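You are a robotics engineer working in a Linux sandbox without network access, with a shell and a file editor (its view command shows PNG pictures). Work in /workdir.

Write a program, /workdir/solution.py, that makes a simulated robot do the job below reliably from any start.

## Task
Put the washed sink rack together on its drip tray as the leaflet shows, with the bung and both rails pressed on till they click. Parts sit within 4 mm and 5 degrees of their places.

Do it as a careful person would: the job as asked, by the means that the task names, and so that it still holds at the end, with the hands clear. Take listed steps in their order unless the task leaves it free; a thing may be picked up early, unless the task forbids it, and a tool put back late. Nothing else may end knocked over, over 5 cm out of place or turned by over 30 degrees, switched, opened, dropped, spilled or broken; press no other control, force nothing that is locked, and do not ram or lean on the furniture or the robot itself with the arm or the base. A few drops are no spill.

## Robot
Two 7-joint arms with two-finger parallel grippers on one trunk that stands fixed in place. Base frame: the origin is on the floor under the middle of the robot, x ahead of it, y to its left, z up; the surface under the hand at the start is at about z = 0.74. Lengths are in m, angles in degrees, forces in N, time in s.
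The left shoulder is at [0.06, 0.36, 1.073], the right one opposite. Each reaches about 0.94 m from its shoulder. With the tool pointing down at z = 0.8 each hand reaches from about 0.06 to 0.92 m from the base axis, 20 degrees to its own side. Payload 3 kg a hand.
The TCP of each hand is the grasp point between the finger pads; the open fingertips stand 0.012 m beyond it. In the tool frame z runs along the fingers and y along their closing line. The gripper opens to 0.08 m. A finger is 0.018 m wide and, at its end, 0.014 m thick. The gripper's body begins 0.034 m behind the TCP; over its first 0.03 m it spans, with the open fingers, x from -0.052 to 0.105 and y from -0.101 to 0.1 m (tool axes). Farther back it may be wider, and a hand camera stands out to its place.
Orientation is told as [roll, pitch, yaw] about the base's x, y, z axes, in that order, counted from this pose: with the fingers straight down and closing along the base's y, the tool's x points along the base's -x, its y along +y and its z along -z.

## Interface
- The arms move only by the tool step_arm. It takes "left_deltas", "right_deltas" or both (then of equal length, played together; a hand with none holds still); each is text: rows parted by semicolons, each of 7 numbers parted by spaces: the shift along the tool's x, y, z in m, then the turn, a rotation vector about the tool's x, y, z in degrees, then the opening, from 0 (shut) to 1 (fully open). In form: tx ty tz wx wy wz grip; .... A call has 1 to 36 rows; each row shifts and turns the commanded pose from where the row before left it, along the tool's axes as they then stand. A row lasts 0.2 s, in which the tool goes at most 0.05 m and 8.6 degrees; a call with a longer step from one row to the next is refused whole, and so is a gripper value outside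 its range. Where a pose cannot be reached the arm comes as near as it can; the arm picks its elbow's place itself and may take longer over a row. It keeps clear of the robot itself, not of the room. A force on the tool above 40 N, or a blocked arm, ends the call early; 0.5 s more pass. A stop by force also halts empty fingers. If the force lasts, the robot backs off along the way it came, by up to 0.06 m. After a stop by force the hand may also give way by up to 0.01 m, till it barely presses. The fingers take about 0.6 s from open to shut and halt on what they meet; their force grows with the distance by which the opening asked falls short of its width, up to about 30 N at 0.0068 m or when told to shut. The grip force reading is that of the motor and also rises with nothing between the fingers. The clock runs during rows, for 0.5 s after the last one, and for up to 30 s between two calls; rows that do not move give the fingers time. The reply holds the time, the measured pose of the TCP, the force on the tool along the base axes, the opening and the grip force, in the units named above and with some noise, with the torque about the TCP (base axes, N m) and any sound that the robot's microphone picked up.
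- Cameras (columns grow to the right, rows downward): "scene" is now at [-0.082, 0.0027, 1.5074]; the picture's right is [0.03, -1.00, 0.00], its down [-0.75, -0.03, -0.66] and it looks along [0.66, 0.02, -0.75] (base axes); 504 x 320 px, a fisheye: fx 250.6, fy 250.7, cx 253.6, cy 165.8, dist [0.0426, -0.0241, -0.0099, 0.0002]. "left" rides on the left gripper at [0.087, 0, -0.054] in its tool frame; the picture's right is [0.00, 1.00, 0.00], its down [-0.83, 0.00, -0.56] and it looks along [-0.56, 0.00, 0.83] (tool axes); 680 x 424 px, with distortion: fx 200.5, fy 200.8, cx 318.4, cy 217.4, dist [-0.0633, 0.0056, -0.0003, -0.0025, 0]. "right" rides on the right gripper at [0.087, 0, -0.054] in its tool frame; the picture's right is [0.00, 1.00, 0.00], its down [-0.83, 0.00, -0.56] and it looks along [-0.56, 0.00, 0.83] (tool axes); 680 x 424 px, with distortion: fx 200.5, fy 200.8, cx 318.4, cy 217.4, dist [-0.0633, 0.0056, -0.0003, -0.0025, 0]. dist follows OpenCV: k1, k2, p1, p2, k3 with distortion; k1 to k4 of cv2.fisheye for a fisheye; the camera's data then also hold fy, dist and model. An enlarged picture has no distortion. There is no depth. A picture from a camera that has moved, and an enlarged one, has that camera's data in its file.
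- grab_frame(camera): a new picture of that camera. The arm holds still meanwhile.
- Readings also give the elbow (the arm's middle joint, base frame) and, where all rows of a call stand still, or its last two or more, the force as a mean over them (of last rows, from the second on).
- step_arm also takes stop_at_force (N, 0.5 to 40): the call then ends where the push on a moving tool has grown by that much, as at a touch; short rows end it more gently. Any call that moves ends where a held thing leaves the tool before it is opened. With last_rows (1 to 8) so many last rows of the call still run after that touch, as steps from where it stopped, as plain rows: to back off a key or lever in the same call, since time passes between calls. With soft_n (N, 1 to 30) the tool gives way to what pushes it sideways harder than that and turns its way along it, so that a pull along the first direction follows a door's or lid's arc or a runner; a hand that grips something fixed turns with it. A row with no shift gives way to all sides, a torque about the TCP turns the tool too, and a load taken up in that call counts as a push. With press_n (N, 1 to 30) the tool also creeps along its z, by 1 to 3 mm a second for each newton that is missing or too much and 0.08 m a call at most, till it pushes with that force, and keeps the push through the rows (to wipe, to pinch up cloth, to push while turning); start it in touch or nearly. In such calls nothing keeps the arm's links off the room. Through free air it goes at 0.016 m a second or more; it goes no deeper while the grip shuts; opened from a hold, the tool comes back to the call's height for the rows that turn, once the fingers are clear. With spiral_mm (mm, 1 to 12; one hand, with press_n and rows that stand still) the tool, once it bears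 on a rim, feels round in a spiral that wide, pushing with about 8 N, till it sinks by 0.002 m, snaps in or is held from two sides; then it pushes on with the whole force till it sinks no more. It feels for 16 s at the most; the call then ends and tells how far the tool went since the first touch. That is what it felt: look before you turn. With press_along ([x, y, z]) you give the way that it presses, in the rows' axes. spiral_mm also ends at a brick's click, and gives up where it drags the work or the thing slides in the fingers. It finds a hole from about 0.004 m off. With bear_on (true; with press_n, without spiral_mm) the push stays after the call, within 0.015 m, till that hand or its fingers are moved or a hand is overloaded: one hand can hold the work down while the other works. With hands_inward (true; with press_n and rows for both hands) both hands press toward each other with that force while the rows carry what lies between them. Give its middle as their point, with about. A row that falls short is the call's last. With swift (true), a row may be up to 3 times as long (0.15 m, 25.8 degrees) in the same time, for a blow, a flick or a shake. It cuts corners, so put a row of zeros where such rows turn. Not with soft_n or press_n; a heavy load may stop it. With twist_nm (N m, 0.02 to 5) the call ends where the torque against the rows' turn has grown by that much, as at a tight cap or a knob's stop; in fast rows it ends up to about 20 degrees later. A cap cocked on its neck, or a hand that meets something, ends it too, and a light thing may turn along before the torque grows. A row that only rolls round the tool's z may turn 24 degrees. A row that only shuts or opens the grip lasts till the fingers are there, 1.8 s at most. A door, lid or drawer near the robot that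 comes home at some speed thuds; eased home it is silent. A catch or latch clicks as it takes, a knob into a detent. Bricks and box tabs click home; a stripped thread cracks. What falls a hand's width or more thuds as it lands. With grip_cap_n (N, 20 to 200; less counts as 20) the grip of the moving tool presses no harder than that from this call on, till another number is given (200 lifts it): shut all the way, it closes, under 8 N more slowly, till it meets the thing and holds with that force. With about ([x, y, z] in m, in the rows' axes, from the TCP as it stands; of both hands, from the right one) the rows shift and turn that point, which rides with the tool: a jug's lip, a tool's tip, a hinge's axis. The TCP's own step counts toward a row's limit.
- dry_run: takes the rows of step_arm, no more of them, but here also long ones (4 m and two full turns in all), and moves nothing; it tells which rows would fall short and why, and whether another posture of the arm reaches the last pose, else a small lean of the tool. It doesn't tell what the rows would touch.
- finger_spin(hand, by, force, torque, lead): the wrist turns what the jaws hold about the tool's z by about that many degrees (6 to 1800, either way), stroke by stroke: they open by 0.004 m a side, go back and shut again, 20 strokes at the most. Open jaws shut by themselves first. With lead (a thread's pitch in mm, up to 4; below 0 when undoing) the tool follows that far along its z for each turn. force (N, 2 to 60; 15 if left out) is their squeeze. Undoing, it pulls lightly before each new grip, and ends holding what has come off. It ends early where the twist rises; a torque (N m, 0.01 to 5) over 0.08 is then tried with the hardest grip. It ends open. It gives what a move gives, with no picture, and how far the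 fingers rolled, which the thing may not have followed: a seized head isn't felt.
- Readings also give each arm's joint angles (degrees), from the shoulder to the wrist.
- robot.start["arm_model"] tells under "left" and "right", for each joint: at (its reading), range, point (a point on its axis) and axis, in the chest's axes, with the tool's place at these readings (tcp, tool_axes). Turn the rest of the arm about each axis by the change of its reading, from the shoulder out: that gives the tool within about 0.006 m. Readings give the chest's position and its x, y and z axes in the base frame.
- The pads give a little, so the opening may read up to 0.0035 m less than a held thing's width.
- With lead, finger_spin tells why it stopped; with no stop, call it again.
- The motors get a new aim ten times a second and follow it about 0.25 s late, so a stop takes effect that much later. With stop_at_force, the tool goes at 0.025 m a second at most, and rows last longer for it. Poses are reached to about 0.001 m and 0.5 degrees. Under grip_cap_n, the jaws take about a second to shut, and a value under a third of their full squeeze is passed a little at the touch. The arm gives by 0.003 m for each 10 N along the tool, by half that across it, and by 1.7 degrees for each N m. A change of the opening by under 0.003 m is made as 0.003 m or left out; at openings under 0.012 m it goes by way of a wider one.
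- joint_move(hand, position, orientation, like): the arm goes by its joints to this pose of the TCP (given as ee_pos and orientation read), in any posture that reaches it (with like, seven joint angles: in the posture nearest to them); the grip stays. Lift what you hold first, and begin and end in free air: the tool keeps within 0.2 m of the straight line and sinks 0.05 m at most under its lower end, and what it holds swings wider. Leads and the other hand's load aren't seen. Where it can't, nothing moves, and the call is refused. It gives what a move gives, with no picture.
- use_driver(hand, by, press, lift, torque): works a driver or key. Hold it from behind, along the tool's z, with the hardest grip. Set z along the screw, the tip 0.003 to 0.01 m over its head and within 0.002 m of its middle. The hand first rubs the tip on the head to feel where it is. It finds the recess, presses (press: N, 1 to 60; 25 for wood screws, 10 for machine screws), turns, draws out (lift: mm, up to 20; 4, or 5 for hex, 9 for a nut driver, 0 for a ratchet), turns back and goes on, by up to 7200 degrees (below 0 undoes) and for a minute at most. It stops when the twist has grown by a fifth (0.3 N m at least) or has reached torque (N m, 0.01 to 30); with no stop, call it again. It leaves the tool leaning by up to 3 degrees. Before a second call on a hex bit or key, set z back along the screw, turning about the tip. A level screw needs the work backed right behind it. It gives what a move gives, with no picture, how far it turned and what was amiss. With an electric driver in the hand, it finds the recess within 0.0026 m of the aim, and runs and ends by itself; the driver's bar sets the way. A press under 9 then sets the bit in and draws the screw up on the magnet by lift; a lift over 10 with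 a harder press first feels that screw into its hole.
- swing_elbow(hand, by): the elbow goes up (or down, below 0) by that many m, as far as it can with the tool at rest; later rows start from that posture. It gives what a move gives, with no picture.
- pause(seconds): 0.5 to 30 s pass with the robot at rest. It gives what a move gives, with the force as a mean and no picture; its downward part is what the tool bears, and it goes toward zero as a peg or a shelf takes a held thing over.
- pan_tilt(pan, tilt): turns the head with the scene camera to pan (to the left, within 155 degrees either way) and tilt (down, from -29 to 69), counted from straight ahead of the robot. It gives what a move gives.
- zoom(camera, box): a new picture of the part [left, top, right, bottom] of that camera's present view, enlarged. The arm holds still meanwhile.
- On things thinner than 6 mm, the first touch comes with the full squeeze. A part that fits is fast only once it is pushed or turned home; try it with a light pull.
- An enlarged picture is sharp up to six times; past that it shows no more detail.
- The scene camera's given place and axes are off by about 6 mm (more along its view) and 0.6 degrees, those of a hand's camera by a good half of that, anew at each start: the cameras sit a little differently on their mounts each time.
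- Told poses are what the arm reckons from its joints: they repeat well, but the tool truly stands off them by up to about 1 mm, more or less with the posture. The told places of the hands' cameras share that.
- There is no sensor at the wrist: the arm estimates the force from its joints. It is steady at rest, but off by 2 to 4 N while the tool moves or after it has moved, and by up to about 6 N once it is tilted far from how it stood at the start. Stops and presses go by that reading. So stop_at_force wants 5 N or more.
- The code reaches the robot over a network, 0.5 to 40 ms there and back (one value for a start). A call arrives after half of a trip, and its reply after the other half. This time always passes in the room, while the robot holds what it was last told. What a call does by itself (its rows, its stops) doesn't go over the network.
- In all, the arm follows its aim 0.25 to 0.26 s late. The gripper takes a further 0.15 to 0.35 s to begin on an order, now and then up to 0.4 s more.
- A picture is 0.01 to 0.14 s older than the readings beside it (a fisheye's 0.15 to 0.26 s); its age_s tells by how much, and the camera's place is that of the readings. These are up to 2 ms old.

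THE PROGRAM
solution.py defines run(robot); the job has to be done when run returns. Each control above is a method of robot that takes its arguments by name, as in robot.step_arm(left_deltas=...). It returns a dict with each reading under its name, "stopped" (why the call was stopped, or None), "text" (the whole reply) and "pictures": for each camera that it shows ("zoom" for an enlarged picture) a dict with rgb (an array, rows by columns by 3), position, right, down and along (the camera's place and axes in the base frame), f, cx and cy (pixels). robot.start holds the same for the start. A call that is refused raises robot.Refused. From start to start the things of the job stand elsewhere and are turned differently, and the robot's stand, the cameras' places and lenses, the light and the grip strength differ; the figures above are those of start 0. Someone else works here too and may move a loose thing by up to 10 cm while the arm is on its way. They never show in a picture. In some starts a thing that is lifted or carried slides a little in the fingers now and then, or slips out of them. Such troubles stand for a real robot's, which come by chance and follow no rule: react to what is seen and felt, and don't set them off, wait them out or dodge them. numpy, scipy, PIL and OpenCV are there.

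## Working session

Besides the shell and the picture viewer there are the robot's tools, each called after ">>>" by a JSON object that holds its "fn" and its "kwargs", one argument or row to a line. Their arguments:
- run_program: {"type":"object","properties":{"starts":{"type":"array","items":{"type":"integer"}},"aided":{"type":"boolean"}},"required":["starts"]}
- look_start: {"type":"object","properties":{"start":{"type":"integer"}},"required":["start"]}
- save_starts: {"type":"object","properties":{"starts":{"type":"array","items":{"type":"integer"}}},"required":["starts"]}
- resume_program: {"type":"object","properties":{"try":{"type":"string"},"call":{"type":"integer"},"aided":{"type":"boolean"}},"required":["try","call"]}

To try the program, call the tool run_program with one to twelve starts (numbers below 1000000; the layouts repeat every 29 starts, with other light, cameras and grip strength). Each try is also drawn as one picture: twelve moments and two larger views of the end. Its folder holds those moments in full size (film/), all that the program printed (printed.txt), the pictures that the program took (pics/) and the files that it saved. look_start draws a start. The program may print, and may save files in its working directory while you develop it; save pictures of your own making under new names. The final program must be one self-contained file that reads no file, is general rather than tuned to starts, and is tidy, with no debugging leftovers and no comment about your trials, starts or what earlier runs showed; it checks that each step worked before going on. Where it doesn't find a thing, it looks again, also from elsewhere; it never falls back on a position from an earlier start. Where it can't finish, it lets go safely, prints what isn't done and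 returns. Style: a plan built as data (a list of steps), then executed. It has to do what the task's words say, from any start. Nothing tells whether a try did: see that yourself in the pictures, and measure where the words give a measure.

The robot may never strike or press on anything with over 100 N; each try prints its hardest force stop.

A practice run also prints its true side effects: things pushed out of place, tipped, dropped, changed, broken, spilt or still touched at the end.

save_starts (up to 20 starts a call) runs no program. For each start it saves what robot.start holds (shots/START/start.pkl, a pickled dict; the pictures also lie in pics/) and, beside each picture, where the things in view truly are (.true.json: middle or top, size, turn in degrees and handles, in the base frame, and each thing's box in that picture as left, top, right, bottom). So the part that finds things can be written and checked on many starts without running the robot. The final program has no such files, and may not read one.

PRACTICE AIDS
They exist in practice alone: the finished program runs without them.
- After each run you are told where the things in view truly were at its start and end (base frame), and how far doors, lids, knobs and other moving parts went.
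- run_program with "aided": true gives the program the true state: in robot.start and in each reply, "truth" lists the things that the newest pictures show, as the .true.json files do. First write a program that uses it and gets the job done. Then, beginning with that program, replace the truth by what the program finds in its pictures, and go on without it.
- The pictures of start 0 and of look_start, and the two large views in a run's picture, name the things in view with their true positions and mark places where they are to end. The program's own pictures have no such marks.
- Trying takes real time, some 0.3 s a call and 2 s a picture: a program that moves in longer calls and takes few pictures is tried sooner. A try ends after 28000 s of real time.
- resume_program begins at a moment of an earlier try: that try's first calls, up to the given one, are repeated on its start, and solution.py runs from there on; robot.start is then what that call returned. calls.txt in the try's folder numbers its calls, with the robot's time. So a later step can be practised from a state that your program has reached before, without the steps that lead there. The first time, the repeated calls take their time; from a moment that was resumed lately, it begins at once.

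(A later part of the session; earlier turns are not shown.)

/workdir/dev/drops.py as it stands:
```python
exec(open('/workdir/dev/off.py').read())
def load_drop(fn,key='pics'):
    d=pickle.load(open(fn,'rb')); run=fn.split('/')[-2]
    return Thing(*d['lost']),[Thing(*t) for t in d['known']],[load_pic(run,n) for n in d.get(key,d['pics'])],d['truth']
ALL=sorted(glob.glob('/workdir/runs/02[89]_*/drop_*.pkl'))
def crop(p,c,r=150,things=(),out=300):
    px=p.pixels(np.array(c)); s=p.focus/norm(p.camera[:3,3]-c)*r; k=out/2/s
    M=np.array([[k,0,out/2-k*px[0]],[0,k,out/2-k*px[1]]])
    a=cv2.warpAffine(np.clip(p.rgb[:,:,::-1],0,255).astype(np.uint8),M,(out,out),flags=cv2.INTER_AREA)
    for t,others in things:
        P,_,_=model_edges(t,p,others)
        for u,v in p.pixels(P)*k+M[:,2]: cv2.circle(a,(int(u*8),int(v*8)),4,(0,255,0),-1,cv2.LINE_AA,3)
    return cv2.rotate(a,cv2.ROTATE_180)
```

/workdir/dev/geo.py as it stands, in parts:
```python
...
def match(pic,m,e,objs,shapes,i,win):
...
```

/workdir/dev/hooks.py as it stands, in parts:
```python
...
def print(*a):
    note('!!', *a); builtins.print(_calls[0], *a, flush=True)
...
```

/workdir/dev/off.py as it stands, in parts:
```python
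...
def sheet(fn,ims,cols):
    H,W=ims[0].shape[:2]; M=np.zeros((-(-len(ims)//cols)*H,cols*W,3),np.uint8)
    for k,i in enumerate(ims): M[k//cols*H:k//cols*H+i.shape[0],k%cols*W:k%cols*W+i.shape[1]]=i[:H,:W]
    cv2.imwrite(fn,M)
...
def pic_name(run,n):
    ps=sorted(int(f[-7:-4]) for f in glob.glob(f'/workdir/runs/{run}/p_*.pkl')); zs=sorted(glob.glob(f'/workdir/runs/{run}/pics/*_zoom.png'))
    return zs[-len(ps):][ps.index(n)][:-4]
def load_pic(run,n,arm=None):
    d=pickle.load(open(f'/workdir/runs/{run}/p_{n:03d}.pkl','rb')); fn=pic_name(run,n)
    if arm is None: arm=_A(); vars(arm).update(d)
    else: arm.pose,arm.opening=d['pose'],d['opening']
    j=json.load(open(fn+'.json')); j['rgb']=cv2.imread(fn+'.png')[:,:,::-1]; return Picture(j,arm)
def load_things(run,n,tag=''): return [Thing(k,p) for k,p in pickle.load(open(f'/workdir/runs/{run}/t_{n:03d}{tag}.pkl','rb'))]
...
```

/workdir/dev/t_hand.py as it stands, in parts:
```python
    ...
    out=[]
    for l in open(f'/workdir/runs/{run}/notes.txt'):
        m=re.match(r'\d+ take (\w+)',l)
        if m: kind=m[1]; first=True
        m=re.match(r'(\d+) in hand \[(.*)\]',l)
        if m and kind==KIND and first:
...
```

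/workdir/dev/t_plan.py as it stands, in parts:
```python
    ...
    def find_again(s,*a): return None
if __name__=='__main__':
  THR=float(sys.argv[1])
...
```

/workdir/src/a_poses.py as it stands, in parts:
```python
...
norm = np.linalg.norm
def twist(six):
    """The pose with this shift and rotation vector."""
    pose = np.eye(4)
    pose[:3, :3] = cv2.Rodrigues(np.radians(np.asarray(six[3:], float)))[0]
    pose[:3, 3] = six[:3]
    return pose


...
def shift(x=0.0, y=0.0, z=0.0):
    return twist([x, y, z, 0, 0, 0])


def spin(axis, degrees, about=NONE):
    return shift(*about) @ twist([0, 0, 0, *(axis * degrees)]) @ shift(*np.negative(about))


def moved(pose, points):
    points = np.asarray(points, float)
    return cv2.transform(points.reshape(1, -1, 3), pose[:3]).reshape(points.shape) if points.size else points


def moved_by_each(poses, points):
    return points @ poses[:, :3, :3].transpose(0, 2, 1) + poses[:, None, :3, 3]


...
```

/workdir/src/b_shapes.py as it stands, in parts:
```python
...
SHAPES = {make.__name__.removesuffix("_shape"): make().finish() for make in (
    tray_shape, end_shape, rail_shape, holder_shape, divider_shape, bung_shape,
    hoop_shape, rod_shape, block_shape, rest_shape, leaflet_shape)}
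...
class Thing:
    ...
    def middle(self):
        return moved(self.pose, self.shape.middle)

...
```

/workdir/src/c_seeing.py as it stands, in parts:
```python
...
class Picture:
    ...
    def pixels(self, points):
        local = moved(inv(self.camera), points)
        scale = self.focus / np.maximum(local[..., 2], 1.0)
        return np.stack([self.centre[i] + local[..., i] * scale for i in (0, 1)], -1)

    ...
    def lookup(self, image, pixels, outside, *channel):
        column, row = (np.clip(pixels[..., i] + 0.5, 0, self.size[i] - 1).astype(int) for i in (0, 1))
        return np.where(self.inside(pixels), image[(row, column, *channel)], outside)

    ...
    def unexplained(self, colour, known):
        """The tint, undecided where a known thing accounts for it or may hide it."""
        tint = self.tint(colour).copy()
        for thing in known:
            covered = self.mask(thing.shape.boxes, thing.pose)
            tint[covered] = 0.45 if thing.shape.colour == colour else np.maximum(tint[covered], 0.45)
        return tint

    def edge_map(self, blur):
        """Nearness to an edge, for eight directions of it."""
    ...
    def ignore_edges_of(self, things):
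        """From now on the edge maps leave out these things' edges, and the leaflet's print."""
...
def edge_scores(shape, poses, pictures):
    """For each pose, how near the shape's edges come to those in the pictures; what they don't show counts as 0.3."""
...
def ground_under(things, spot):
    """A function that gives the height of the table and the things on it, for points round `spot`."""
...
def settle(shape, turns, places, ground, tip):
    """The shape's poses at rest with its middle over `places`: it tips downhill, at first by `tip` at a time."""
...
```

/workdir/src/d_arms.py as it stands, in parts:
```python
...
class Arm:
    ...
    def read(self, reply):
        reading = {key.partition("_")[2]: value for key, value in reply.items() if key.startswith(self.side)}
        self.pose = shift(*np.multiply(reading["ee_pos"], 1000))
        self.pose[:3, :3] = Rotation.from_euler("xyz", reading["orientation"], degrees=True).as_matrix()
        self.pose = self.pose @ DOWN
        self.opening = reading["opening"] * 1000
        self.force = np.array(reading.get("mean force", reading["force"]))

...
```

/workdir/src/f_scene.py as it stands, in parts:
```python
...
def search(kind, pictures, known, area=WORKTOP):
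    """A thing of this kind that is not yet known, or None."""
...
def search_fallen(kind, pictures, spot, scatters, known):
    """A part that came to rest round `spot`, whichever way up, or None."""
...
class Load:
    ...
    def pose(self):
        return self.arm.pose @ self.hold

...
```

>>> {"fn": "run_program", "kwargs": {
  "starts": [0,1,3,8,11,14],
  "aided": true
}}

```text
start 0: the program ran to its end; ended at 1116 s after 471 calls; force stops 0; side effects: none; picture: runs/031_start0/film.png
truly, at the start (base frame, m): rack end middle [0.783, -0.142, 0.77], turned -88.0 degrees; rack end middle [0.785, -0.186, 0.77], turned 90.0 degrees; rack rod middle [0.691, 0.464, 0.759], turned 166.0 degrees; rack rod middle [0.722, 0.456, 0.759], turned 166.0 degrees; rack rod middle [0.753, 0.448, 0.759], turned 166.0 degrees; rack rod middle [0.784, 0.44, 0.759], turned 166.0 degrees; rack rod middle [0.815, 0.432, 0.759], turned 166.0 degrees; rack rod middle [0.846, 0.424, 0.759], turned 166.0 degrees; rack rod middle [0.877, 0.416, 0.759], turned 166.0 degrees; plate hoop middle [0.936, -0.243, 0.778], turned -83.0 degrees; plate hoop middle [0.941, -0.283, 0.778], turned -83.0 degrees; chopstick holder middle [0.743, -0.258, 0.785], turned -93.0 degrees; cross divider middle [0.717, -0.366, 0.792], turned -99.0 degrees; drain bung middle [0.589, -0.198, 0.752], turned -76.0 degrees; clamp rail middle [0.546, 0.204, 0.747], turned -3.0 degrees; clamp rail middle [0.608, 0.033, 0.747], turned 9.0 degrees
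truly, at the end (base frame, m): rack end middle [0.772, 0.253, 0.774], turned 90.0 degrees; rack end middle [0.772, 0.022, 0.774], turned -90.0 degrees; rack rod middle [0.85, 0.136, 0.788], turned 0.0 degrees; rack rod middle [0.824, 0.136, 0.788], turned 0.0 degrees; rack rod middle [0.798, 0.136, 0.788], turned 0.0 degrees; rack rod middle [0.772, 0.136, 0.788], turned -180.0 degrees; rack rod middle [0.745, 0.139, 0.788], turned 0.0 degrees; rack rod middle [0.72, 0.136, 0.788], turned 0.0 degrees; rack rod middle [0.714, 0.155, 0.798], turned 10.0 degrees; plate hoop middle [0.936, -0.243, 0.778], turned -83.0 degrees; plate hoop middle [0.941, -0.283, 0.778], turned -83.0 degrees; chopstick holder middle [0.56, -0.401, 0.785], turned -93.0 degrees; cross divider middle [0.717, -0.366, 0.792], turned -99.0 degrees; drain bung middle [0.712, -0.034, 0.76], turned -46.0 degrees; clamp rail middle [0.546, 0.204, 0.747], turned -3.0 degrees; clamp rail middle [0.608, 0.033, 0.747], turned 9.0 degrees
140 rod 1: let fall on purpose
206 rod 3: let fall on purpose
232 rod 3: the rod does not lie in the fingers as it should
298 rod 5: let fall on purpose
370 rod 7: let fall on purpose
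410 rod 7: no hand can get at the rod
431 rod 7: no hand can get at the rod
450 rod 7: no hand can get at the rod
471 rod 7: no hand can get at the rod
471 GIVEN UP the rod 7 failed 5 times
471 real 1133 placed 10

start 1: the program ran to its end; ended at 895 s after 383 calls; force stops 0; side effects: none; picture: runs/031_start1/film.png
truly, at the start (base frame, m): rack end middle [0.819, -0.124, 0.77], turned -83.0 degrees; rack end middle [0.777, -0.189, 0.77], turned 94.0 degrees; rack rod middle [0.715, 0.458, 0.759], turned -176.0 degrees; rack rod middle [0.746, 0.46, 0.759], turned -176.0 degrees; rack rod middle [0.778, 0.463, 0.759], turned -176.0 degrees; rack rod middle [0.81, 0.465, 0.759], turned -176.0 degrees; rack rod middle [0.842, 0.467, 0.759], turned -176.0 degrees; rack rod middle [0.874, 0.47, 0.759], turned -176.0 degrees; rack rod middle [0.906, 0.472, 0.759], turned -176.0 degrees; plate hoop middle [0.841, -0.303, 0.778], turned -87.0 degrees; plate hoop middle [0.843, -0.343, 0.778], turned -87.0 degrees; chopstick holder middle [0.593, -0.251, 0.785], turned -113.0 degrees; cross divider middle [0.585, -0.34, 0.792], turned -66.0 degrees; drain bung middle [0.711, -0.242, 0.752], turned -98.0 degrees; clamp rail middle [0.613, 0.265, 0.747], turned 0.0 degrees; clamp rail middle [0.557, 0.019, 0.747], turned -10.0 degrees
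truly, at the end (base frame, m): rack end middle [0.772, 0.019, 0.774], turned -90.0 degrees; rack end middle [0.771, 0.249, 0.774], turned 90.0 degrees; rack rod middle [0.85, 0.133, 0.788], turned 0.0 degrees; rack rod middle [0.824, 0.133, 0.788], turned 0.0 degrees; rack rod middle [0.798, 0.134, 0.788], turned 0.0 degrees; rack rod middle [0.772, 0.133, 0.788], turned 0.0 degrees; rack rod middle [0.746, 0.133, 0.788], turned 0.0 degrees; rack rod middle [0.719, 0.133, 0.788], turned 0.0 degrees; rack rod middle [0.843, 0.3, 0.745], turned -96.0 degrees; plate hoop middle [0.841, -0.303, 0.778], turned -87.0 degrees; plate hoop middle [0.843, -0.343, 0.778], turned -87.0 degrees; chopstick holder middle [0.593, -0.251, 0.785], turned -113.0 degrees; cross divider middle [0.585, -0.34, 0.792], turned -66.0 degrees; drain bung middle [0.713, -0.038, 0.76], turned -68.0 degrees; clamp rail middle [0.613, 0.265, 0.747], turned 0.0 degrees; clamp rail middle [0.557, 0.019, 0.747], turned -10.0 degrees
119 rod 1: let fall on purpose
185 rod 3: let fall on purpose
251 rod 5: let fall on purpose
318 rod 7: let fall on purpose
344 rod 7: no hand can get at the rod
357 rod 7: no hand can get at the rod
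370 rod 7: no hand can get at the rod
383 rod 7: no hand can get at the rod
383 GIVEN UP the rod 7 failed 5 times
383 real 976 placed 10

start 3: the program ran to its end; ended at 801 s after 376 calls; force stops 0; side effects: none; picture: runs/031_start3/film.png
truly, at the start (base frame, m): rack end middle [0.763, -0.118, 0.77], turned -80.0 degrees; rack end middle [0.773, -0.19, 0.77], turned 93.0 degrees; rack rod middle [0.686, 0.433, 0.759], turned 174.0 degrees; rack rod middle [0.718, 0.429, 0.759], turned 174.0 degrees; rack rod middle [0.75, 0.426, 0.759], turned 174.0 degrees; rack rod middle [0.782, 0.423, 0.759], turned 174.0 degrees; rack rod middle [0.814, 0.419, 0.759], turned 174.0 degrees; rack rod middle [0.845, 0.416, 0.759], turned 174.0 degrees; rack rod middle [0.877, 0.413, 0.759], turned 174.0 degrees; plate hoop middle [0.93, -0.276, 0.778], turned -90.0 degrees; plate hoop middle [0.931, -0.316, 0.778], turned -90.0 degrees; chopstick holder middle [0.822, -0.263, 0.785], turned -96.0 degrees; cross divider middle [0.645, -0.33, 0.792], turned -94.0 degrees; drain bung middle [0.548, -0.169, 0.752], turned -116.0 degrees; clamp rail middle [0.586, 0.214, 0.747], turned 2.0 degrees; clamp rail middle [0.607, -0.002, 0.747], turned -15.0 degrees
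truly, at the end (base frame, m): rack end middle [0.773, 0.019, 0.774], turned -90.0 degrees; rack end middle [0.772, 0.249, 0.774], turned 91.0 degrees; rack rod middle [0.85, 0.134, 0.788], turned 0.0 degrees; rack rod middle [0.825, 0.133, 0.788], turned 0.0 degrees; rack rod middle [0.798, 0.134, 0.788], turned -180.0 degrees; rack rod middle [0.773, 0.133, 0.788], turned 1.0 degrees; rack rod middle [0.747, 0.133, 0.788], turned 0.0 degrees; rack rod middle [0.721, 0.133, 0.788], turned 0.0 degrees; rack rod middle [0.694, 0.132, 0.788], turned -180.0 degrees; plate hoop middle [0.93, -0.276, 0.778], turned -90.0 degrees; plate hoop middle [0.931, -0.316, 0.778], turned -90.0 degrees; chopstick holder middle [0.822, -0.263, 0.785], turned -96.0 degrees; cross divider middle [0.645, -0.33, 0.792], turned -94.0 degrees; drain bung middle [0.714, -0.038, 0.759], turned -96.0 degrees; clamp rail middle [0.586, 0.214, 0.747], turned 2.0 degrees; clamp rail middle [0.607, -0.002, 0.747], turned -15.0 degrees
115 rod 1: let fall on purpose
180 rod 3: let fall on purpose
212 rod 3: the rod does not lie in the fingers as it should
273 rod 5: let fall on purpose
342 rod 7: let fall on purpose
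376 real 852 placed 10

start 8: the program ran to its end; ended at 1291 s after 538 calls; force stops 0; side effects: none; picture: runs/031_start8/film.png
truly, at the start (base frame, m): rack end middle [0.796, -0.135, 0.77], turned -92.0 degrees; rack end middle [0.793, -0.199, 0.77], turned 90.0 degrees; rack rod middle [0.734, 0.446, 0.759], turned -178.0 degrees; rack rod middle [0.766, 0.447, 0.759], turned -178.0 degrees; rack rod middle [0.798, 0.448, 0.759], turned -178.0 degrees; rack rod middle [0.83, 0.449, 0.759], turned -178.0 degrees; rack rod middle [0.862, 0.45, 0.759], turned -178.0 degrees; rack rod middle [0.894, 0.45, 0.759], turned -178.0 degrees; rack rod middle [0.926, 0.451, 0.759], turned -178.0 degrees; plate hoop middle [0.833, -0.271, 0.778], turned -112.0 degrees; plate hoop middle [0.818, -0.308, 0.778], turned -112.0 degrees; chopstick holder middle [0.608, -0.246, 0.785], turned -106.0 degrees; cross divider middle [0.61, -0.331, 0.792], turned -74.0 degrees; drain bung middle [0.696, -0.243, 0.752], turned -102.0 degrees; clamp rail middle [0.592, 0.201, 0.747], turned 1.0 degrees; clamp rail middle [0.606, -0.041, 0.747], turned -6.0 degrees
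truly, at the end (base frame, m): rack end middle [0.781, 0.02, 0.774], turned -91.0 degrees; rack end middle [0.785, 0.251, 0.774], turned 89.0 degrees; rack rod middle [0.861, 0.133, 0.788], turned 179.0 degrees; rack rod middle [0.835, 0.133, 0.788], turned -1.0 degrees; rack rod middle [0.817, 0.165, 0.777], turned -177.0 degrees; rack rod middle [0.783, 0.134, 0.788], turned 179.0 degrees; rack rod middle [0.797, 0.211, 0.799], turned -131.0 degrees; rack rod middle [0.731, 0.137, 0.788], turned 179.0 degrees; rack rod middle [0.76, 0.19, 0.798], turned 35.0 degrees; plate hoop middle [0.833, -0.271, 0.778], turned -112.0 degrees; plate hoop middle [0.818, -0.308, 0.778], turned -112.0 degrees; chopstick holder middle [0.559, -0.49, 0.785], turned -106.0 degrees; cross divider middle [0.61, -0.331, 0.792], turned -74.0 degrees; drain bung middle [0.719, -0.035, 0.76], turned -123.0 degrees; clamp rail middle [0.592, 0.201, 0.747], turned 1.0 degrees; clamp rail middle [0.56, 0.651, 0.747], turned -6.0 degrees
135 rod 1: let fall on purpose
198 rod 3: let fall on purpose
231 rod 3: the rod does not lie in the fingers as it should
268 rod 3: no hand can get at the rod
281 rod 3: no hand can get at the rod
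294 rod 3: no hand can get at the rod
294 GIVEN UP the rod 3 failed 5 times
327 rod 5: let fall on purpose
353 rod 5: no hand can get at the rod
366 rod 5: no hand can get at the rod
379 rod 5: no hand can get at the rod
392 rod 5: no hand can get at the rod
392 GIVEN UP the rod 5 failed 5 times
427 rod 7: let fall on purpose
449 rod 7: the rod is not in the fingers
512 rod 7: no hand can get at the rod
525 rod 7: no hand can get at the rod
538 rod 7: no hand can get at the rod
538 GIVEN UP the rod 7 failed 5 times
538 real 1311 placed 10

start 11: the program ran to its end; ended at 1009 s after 430 calls; force stops 0; side effects: none; picture: runs/031_start11/film.png
truly, at the start (base frame, m): rack end middle [0.844, -0.145, 0.77], turned -90.0 degrees; rack end middle [0.758, -0.198, 0.77], turned 93.0 degrees; rack rod middle [0.688, 0.475, 0.759], turned 177.0 degrees; rack rod middle [0.72, 0.473, 0.759], turned 177.0 degrees; rack rod middle [0.752, 0.471, 0.759], turned 177.0 degrees; rack rod middle [0.784, 0.469, 0.759], turned 177.0 degrees; rack rod middle [0.816, 0.467, 0.759], turned 177.0 degrees; rack rod middle [0.848, 0.466, 0.759], turned 177.0 degrees; rack rod middle [0.88, 0.464, 0.759], turned 177.0 degrees; plate hoop middle [0.839, -0.293, 0.778], turned -81.0 degrees; plate hoop middle [0.845, -0.333, 0.778], turned -81.0 degrees; chopstick holder middle [0.668, -0.262, 0.785], turned -87.0 degrees; cross divider middle [0.71, -0.333, 0.792], turned -86.0 degrees; drain bung middle [0.55, -0.147, 0.752], turned -97.0 degrees; clamp rail middle [0.582, 0.253, 0.747], turned -16.0 degrees; clamp rail middle [0.595, -0.005, 0.747], turned -5.0 degrees
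truly, at the end (base frame, m): rack end middle [0.768, 0.249, 0.774], turned 90.0 degrees; rack end middle [0.77, 0.018, 0.774], turned -90.0 degrees; rack rod middle [0.847, 0.135, 0.788], turned -180.0 degrees; rack rod middle [0.821, 0.134, 0.788], turned 0.0 degrees; rack rod middle [0.795, 0.133, 0.788], turned 0.0 degrees; rack rod middle [0.769, 0.133, 0.788], turned 1.0 degrees; rack rod middle [0.743, 0.133, 0.788], turned 0.0 degrees; rack rod middle [0.717, 0.133, 0.788], turned 0.0 degrees; rack rod middle [0.777, 0.237, 0.799], turned -136.0 degrees; plate hoop middle [0.839, -0.293, 0.778], turned -81.0 degrees; plate hoop middle [0.845, -0.333, 0.778], turned -81.0 degrees; chopstick holder middle [0.668, -0.262, 0.785], turned -87.0 degrees; cross divider middle [0.71, -0.333, 0.792], turned -86.0 degrees; drain bung middle [0.711, -0.039, 0.76], turned -77.0 degrees; clamp rail middle [0.582, 0.253, 0.747], turned -16.0 degrees; clamp rail middle [0.595, -0.005, 0.747], turned -5.0 degrees
119 rod 1: let fall on purpose
189 rod 3: let fall on purpose
256 rod 5: let fall on purpose
324 rod 7: let fall on purpose
367 rod 7: no hand can get at the rod
388 rod 7: no hand can get at the rod
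409 rod 7: no hand can get at the rod
430 rod 7: no hand can get at the rod
430 GIVEN UP the rod 7 failed 5 times
430 real 1037 placed 10

start 14: the program ran to its end; ended at 799 s after 372 calls; force stops 0; side effects: none; picture: runs/031_start14/film.png
truly, at the start (base frame, m): rack end middle [0.796, -0.123, 0.77], turned -91.0 degrees; rack end middle [0.802, -0.198, 0.77], turned 92.0 degrees; rack rod middle [0.683, 0.431, 0.759], turned 180.0 degrees; rack rod middle [0.715, 0.431, 0.759], turned 180.0 degrees; rack rod middle [0.747, 0.43, 0.759], turned 180.0 degrees; rack rod middle [0.779, 0.43, 0.759], turned 180.0 degrees; rack rod middle [0.811, 0.43, 0.759], turned 180.0 degrees; rack rod middle [0.843, 0.43, 0.759], turned 180.0 degrees; rack rod middle [0.875, 0.43, 0.759], turned 180.0 degrees; plate hoop middle [0.93, -0.283, 0.778], turned -118.0 degrees; plate hoop middle [0.911, -0.318, 0.778], turned -118.0 degrees; chopstick holder middle [0.79, -0.302, 0.785], turned -114.0 degrees; cross divider middle [0.653, -0.316, 0.792], turned -77.0 degrees; drain bung middle [0.604, -0.116, 0.752], turned -88.0 degrees; clamp rail middle [0.58, 0.257, 0.747], turned 7.0 degrees; clamp rail middle [0.588, 0.015, 0.747], turned -8.0 degrees
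truly, at the end (base frame, m): rack end middle [0.774, 0.014, 0.774], turned -88.0 degrees; rack end middle [0.768, 0.245, 0.774], turned 92.0 degrees; rack rod middle [0.849, 0.132, 0.788], turned 2.0 degrees; rack rod middle [0.823, 0.13, 0.788], turned 2.0 degrees; rack rod middle [0.797, 0.13, 0.788], turned -178.0 degrees; rack rod middle [0.771, 0.129, 0.788], turned 2.0 degrees; rack rod middle [0.745, 0.128, 0.788], turned 2.0 degrees; rack rod middle [0.719, 0.127, 0.788], turned 2.0 degrees; rack rod middle [0.693, 0.127, 0.788], turned 1.0 degrees; plate hoop middle [0.93, -0.283, 0.778], turned -118.0 degrees; plate hoop middle [0.911, -0.318, 0.778], turned -118.0 degrees; chopstick holder middle [0.679, -0.459, 0.785], turned -114.0 degrees; cross divider middle [0.653, -0.316, 0.792], turned -77.0 degrees; drain bung middle [0.716, -0.044, 0.76], turned -117.0 degrees; clamp rail middle [0.58, 0.257, 0.747], turned 7.0 degrees; clamp rail middle [0.588, 0.015, 0.747], turned -8.0 degrees
135 rod 1: let fall on purpose
201 rod 3: let fall on purpose
271 rod 5: let fall on purpose
340 rod 7: let fall on purpose
372 real 846 placed 10
```

```bash
cd /workdir; f(){ awk -v a=$2 -v b=$3 '$1>=a && $1<=b' runs/031_start$1/notes.txt | grep -v -e '  sees' -e '  offer' -e 'search ' | cut -c1-190; echo; }; f 0 370 410; f 1 318 344; f 8 198 268; f 8 327 353; f 8 427 470; f 11 324 367
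```

```text
370 !! rod 7: let fall on purpose
372 LOST rod [691.2 149.5 759. ]
378   fallen rod [744.  146.  798.7] [ 0.  -0.9  0.3] [46. 46. 46. 46. 45. 45.] 0.45
392 make room rail 25.0 25.0 25.0
392 LOST rod [772.3 -68.2 745. ]
398   fallen rod [787.6 136.  799.6] [0.  0.7 0.7] [37. 37. 36. 36. 35. 35.] 0.32
410 !! rod 7: no hand can get at the rod

318 !! rod 7: let fall on purpose
320 LOST rod [801.9 283.  759. ]
326   fallen rod [842.9 299.4 745.7] [ 0.   0.3 -0.9] [82. 81. 76. 76. 74. 74.] 0.54
332   fallen rod [843.1 299.9 745.3] [-0.   1.  -0.2] [87. 86. 80. 80. 79. 78.] 0.43
332 make room rail 25.0 25.0 25.0
332 LOST rod [843.1 299.9 745.3]
338   fallen rod [842.9 299.9 745.1] [-0.   0.3  0.9] [84. 83. 79. 77. 75. 75.] 0.48
344   fallen rod [842.9 299.9 745.3] [-0.   0.4 -0.9] [87. 86. 82. 79. 78. 78.] 0.44
344 !! rod 7: no hand can get at the rod

198 !! rod 3: let fall on purpose
200 LOST rod [783.4 188.2 759. ]
206   fallen rod [810.1 177.4 782.5] [-0.3  0.9 -0.4] [65. 63. 62. 60. 60. 60.] 0.5
213   fallen rod [810.1 177.8 782.6] [-0.3  1.   0.1] [64. 64. 62. 62. 62. 62.] 0.48
213 take rod left 9.5 [-41.   -2.7   7.4] [-93.2   6.8 -20.3   0. ] [-89.5  -7.9 -36.    0. ]
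218   slide [-0.  -1.5 -0.4]
218 before take [ 1.   6.9 -0.1 -0.3  0.   1. ] 0.61 178
221 gripped 8.7 [-0.   0.4 -0.7 -0.   0.2  0.1] [-1.1  0.5  2. ]
224   slide [-0.   0.2  0. ]
224 in hand [ 0.9 -0.2 -0.   0.  -0.  -0.2] 0.61 68
224 rack [-0.3  0.3  0.4] -1.08 [774.2 100.1] 0.57 250
224 base [-0.  -0.2  0. ] -0.03 0.52 164
229 down [ 0.9 -0.4 10.9] [-0.4 -0.5  0.9]
230 down [ 0.7 -0.4 10.7] [0.5 0.3 0.2]
231   slide [-0.  -0.6 -0. ]
231 in hand [-1.1 -0.3  0.1  0.   0.  -0.2] 0.39 68
231 !! rod 3: the rod does not lie in the fingers as it should
236 down [-0.1 -1.1  0.6] [-0.5  1.3  1.6]
239 take rod left 8.3 [-41.   -3.3   7.2] [-92.4   7.  -24.2   0. ] [-89.6  -8.1 -31.9   0. ]
244   slide [  0.2 -23.3  -6.6]
244 before take [24.9 -1.   0.2 -0.4 -0.   1.3] 0.38 180
244 LOST rod [817.  176.6 782.6]
250   fallen rod [892.1 122.9 753.3] [-0.1 -0.9  0.5] [75. 75. 75. 74. 74. 74.] 0.62
256   fallen rod [892.5 120.2 753.3] [-0.1  1.   0.2] [79. 79. 78. 77. 77. 77.] 0.49
256 LOST rod [892.5 120.2 753.3]
262   fallen rod [893.2 122.7 751.6] [-0.  -1.  -0.2] [76. 76. 76. 75. 75. 75.] 0.64
268   fallen rod [892.9 123.7 752.8] [-0.   0.5 -0.8] [79. 79. 78. 78. 78. 77.] 0.59
268 !! rod 3: no hand can get at the rod

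327 !! rod 5: let fall on purpose
329 LOST rod [800.2 224.5 759. ]
335   fallen rod [811.2 166.5 780.3] [-0.3  1.   0.1] [57. 56. 55. 55. 55. 53.] 0.4
341   fallen rod [812.  165.3 779.7] [-0.2  1.   0.1] [64. 62. 60. 59. 59. 58.] 0.39
341 LOST rod [812.  165.3 779.7]
347   fallen rod [812.  165.3 779.6] [-0.2  0.8 -0.6] [59. 58. 57. 57. 56. 55.] 0.43
353   fallen rod [812.  165.5 779.4] [-0.2  0.9 -0.3] [65. 62. 61. 59. 59. 59.] 0.42
353 !! rod 5: no hand can get at the rod

427 !! rod 7: let fall on purpose
429 LOST rod [755.1 203.2 759. ]
435   fallen rod [685.8 159.  756.4] [ 0.1 -0.9  0.4] [59. 57. 56. 56. 56. 55.] 0.28
441   fallen rod [684.6 161.6 756.7] [0.1 0.5 0.8] [63. 62. 60. 60. 60. 59.] 0.25
441 take rod left 17.4 [41.1 -0.6  7.9] [-90.2  -4.1   4.    0. ] [-94.1  -9.1 -35.6   0. ]
446   slide [-0.  -0.4 -0. ]
446 before take [-6.3  7.4  0.7 -0.1 -0.  -1.5] 0.77 124
449 gripped 0.0 [ 0.4  2.3 -6.1 -1.5 -0.1  0.2] [-3.   1.7 10.2]
449 !! rod 7: the rod is not in the fingers
451 LOST rod [678.7 156.6 756.7]
457   fallen rod [685.8 162.2 756.6] [0.1 0.7 0.7] [54. 53. 52. 51. 51. 51.] 0.23

324 !! rod 7: let fall on purpose
326 LOST rod [757.4 232.  759. ]
332   fallen rod [666.8 155.3 756.8] [0.  0.9 0.4] [49. 47. 47. 46. 45. 45.] 0.38
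345 LOST rod [966.3 121.1 745. ]
352   fallen rod [763.1 117.5 797.1] [ 0.   1.  -0.1] [46. 44. 43. 42. 42. 42.] 0.39
367 !! rod 7: no hand can get at the rod
```

```bash
cd /workdir; cat > /tmp/v.py <<'E'
exec(open('/workdir/dev/drops.py').read())
ims=[]
for run,ns,c in (('031_start11',(328,330,332),(777,200,790)),('031_start0',(374,376,378),(720,155,790)),('031_start8',(246,248,250),(817,165,780))):
    for n in ns: ims.append(crop(load_pic(run,n),np.array(c),170,out=400))
sheet('/tmp/a.png',ims,3)
E
python3 /tmp/v.py
```

```text
(no output)
```

View /tmp/a.png

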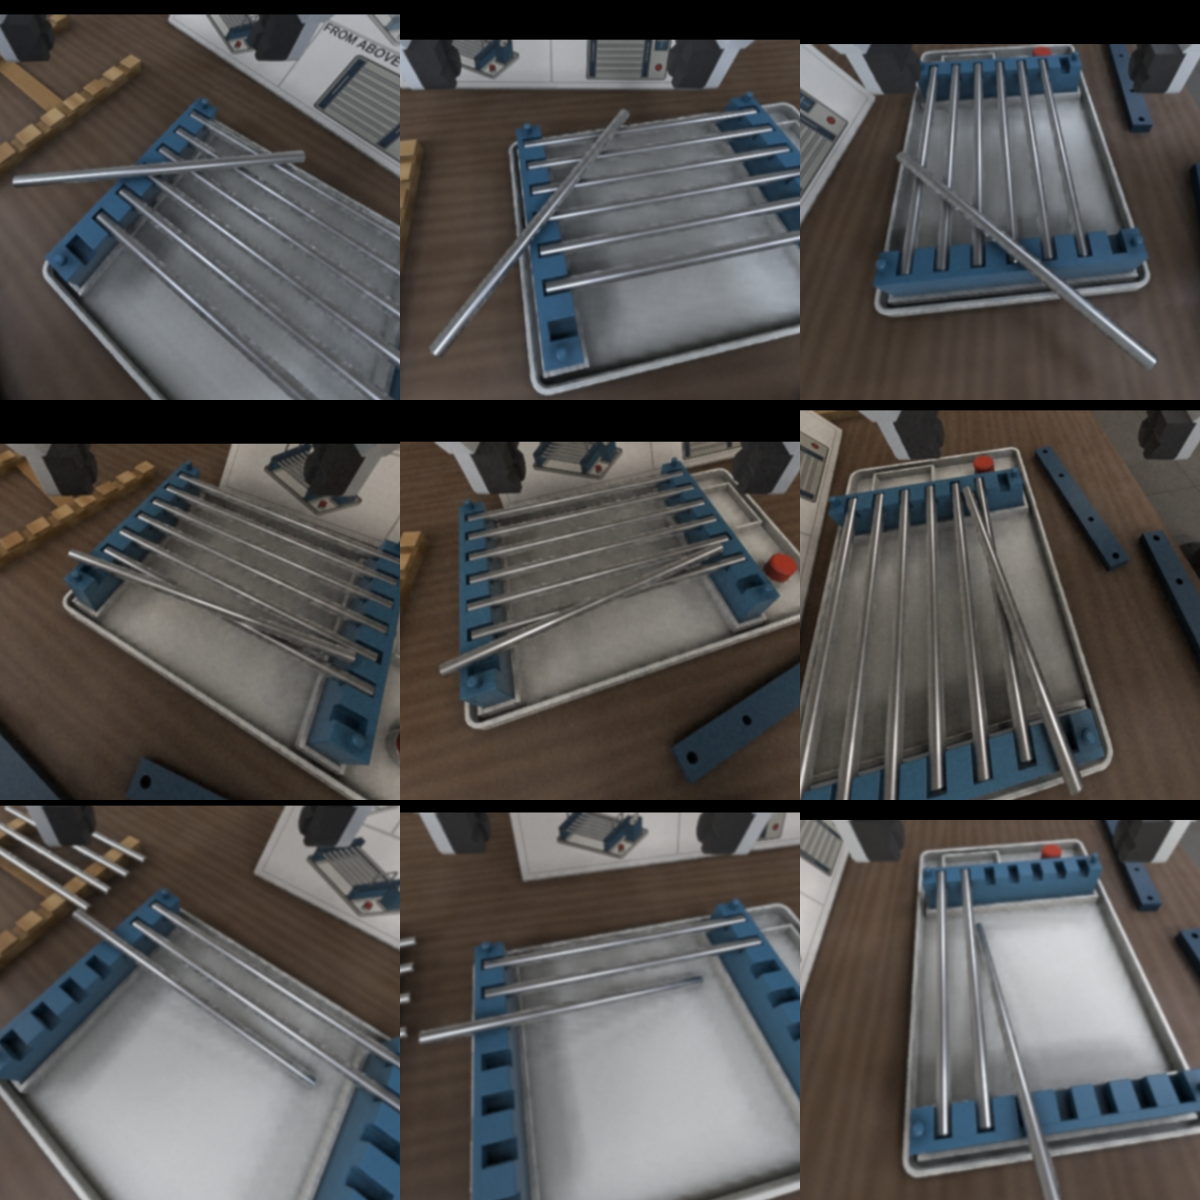

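```bash
cd /workdir; cat > dev/t_rodfall.py <<'E'
exec(open('/workdir/dev/drops.py').read())
def note(*a): L.append(a)
L=[]
REF={('0',378):(714,155,798),('8',250):(817,165,777),('8',335):(797,211,799),('8',435):(760,190,798),('11',332):(777,237,799)}
def cases():
    for s in ('0','1','3','8','11','14'):
        run='031_start'+s; N=open(f'/workdir/runs/{run}/notes.txt').read().split('\n')
        for i,l in enumerate(N):
            if 'let fall' in l or l.startswith('244 before take') and s=='8':
                lost=next(x for x in N[i:] if 'LOST' in x); spot=np.array([float(v) for v in re.search(r'\[(.*)\]',lost)[1].split()])
                fs=[x for x in N[i:] if '  fallen' in x][:2]; n=int(fs[0].split()[0]); T=load_things(run,n)
                got=np.array([float(v) for v in re.search(r'\[(.*?)\]',fs[0])[1].split()])
                known=[t for t in T if not (t is T[-1] and norm(t.middle-got)<1)]
                if s=='8' and n>300: known=[t for t in known if not(t.kind=='rod' and t.middle[0]>885 and t.middle[1]<200)]+[Thing('rod',shift(817,165,777)@spin(Z,-87)@spin(Y,-16))]
                ref=REF.get((s,n)) or np.array([float(v) for v in re.search(r'\[(.*?)\]',fs[1])[1].split()])
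                yield f'{s}:{n}',run,n,spot,known,np.array(ref)
if __name__=='__main__':
  for name,run,n,spot,known,ref in cases():
    if sys.argv[1:] and not any(re.match(a,name) for a in sys.argv[1:]): continue
    ns=sorted(int(f[-7:-4]) for f in glob.glob(f'/workdir/runs/{run}/p_*.pkl')); k=ns.index(n)
    P=[load_pic(run,m) for m in ns[k-2:k+1]]; t0=time.time()
    th=search_fallen('rod',P,spot,np.geomspace(25,110,14),known)
    print(name,'err',(L[-1][2]-ref).round(),'scores',L[-1][4][:2],'found' if th else 'none','%.0fs'%(time.time()-t0),flush=True)
E
cat > /tmp/v.py <<'E'
__name__='x'; exec(open('/workdir/dev/t_rodfall.py').read())
TR={'0:378':(10,0),'11:332':(-136,0),'8:250':(3,-16),'8:335':(-131,0)}
for name,run,n,spot,known,ref in cases():
    if name in TR:
        ns=sorted(int(f[-7:-4]) for f in glob.glob(f'/workdir/runs/{run}/p_*.pkl')); k=ns.index(n)
        P=[load_pic(run,m) for m in ns[k-2:k+1]]
        for p in P: p.ignore_edges_of(known)
        sh=SHAPES['rod']; pose=shift(*ref)@spin(Z,TR[name][0]+90)@spin(Y,TR[name][1]); r=np.random.default_rng(0)
        poses=np.array([pose@twist(r.normal(size=6)*(2,1,1,0,.6,.6)) for _ in range(600)])
        e=edge_scores(sh,poses,P); pr=moved_by_each(poses,sh.probes)
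        c=np.mean([p.lookup(p.unexplained('steel',known),p.pixels(pr),.45) for p in P],axis=(0,2))/2
        b=(e+c).argmax(); st=settle(sh,poses[b:b+1,:3,:3],poses[b:b+1,:3,3],ground_under(known,spot),3)
        print(name,'edge %.2f colour %.2f'%(e[b],c[b]),'settled moves by',(moved(st[0],sh.marks)-moved(poses[b],sh.marks)).round())
E
python3 /tmp/v.py
```

```text
0:378 edge 0.26 colour 0.39 settled moves by [[-0. -0.  1.]
 [ 0.  0. -2.]]
8:250 edge 0.26 colour 0.43 settled moves by [[ 0. -4. 55.]
 [-0.  4.  9.]]
8:335 edge 0.19 colour 0.40 settled moves by [[ 2. -1. -7.]
 [-2.  1. 39.]]
11:332 edge 0.28 colour 0.39 settled moves by [[-0.  0. -1.]
 [ 0. -0. -0.]]
```

```bash
cd /workdir; cat > /tmp/v.py <<'E'
__name__='x'; exec(open('/workdir/dev/t_rodfall.py').read())
ims=[]
for name,run,n,spot,known,ref in cases():
    if name in ('11:332','0:378','8:250'):
        ns=sorted(int(f[-7:-4]) for f in glob.glob(f'/workdir/runs/{run}/p_*.pkl')); k=ns.index(n)
        p=load_pic(run,ns[k-1]); print(p.size,p.focus); p.ignore_edges_of(known)
        ims.append(crop(p,ref,170,out=500))
        E=p.edge_map(3).astype(np.float32).max(2); p.rgb=np.dstack([E*255,E*255,E*200+55*(1-p.heeded)]); ims.append(crop(p,ref,170,out=500))
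sheet('/tmp/a.png',ims[0::2]+ims[1::2],3)
E
python3 /tmp/v.py
```

```text
[680 423] 261.647204040289
[680 423] 260.8074059408348
[680 423] 262.0391850495442
```

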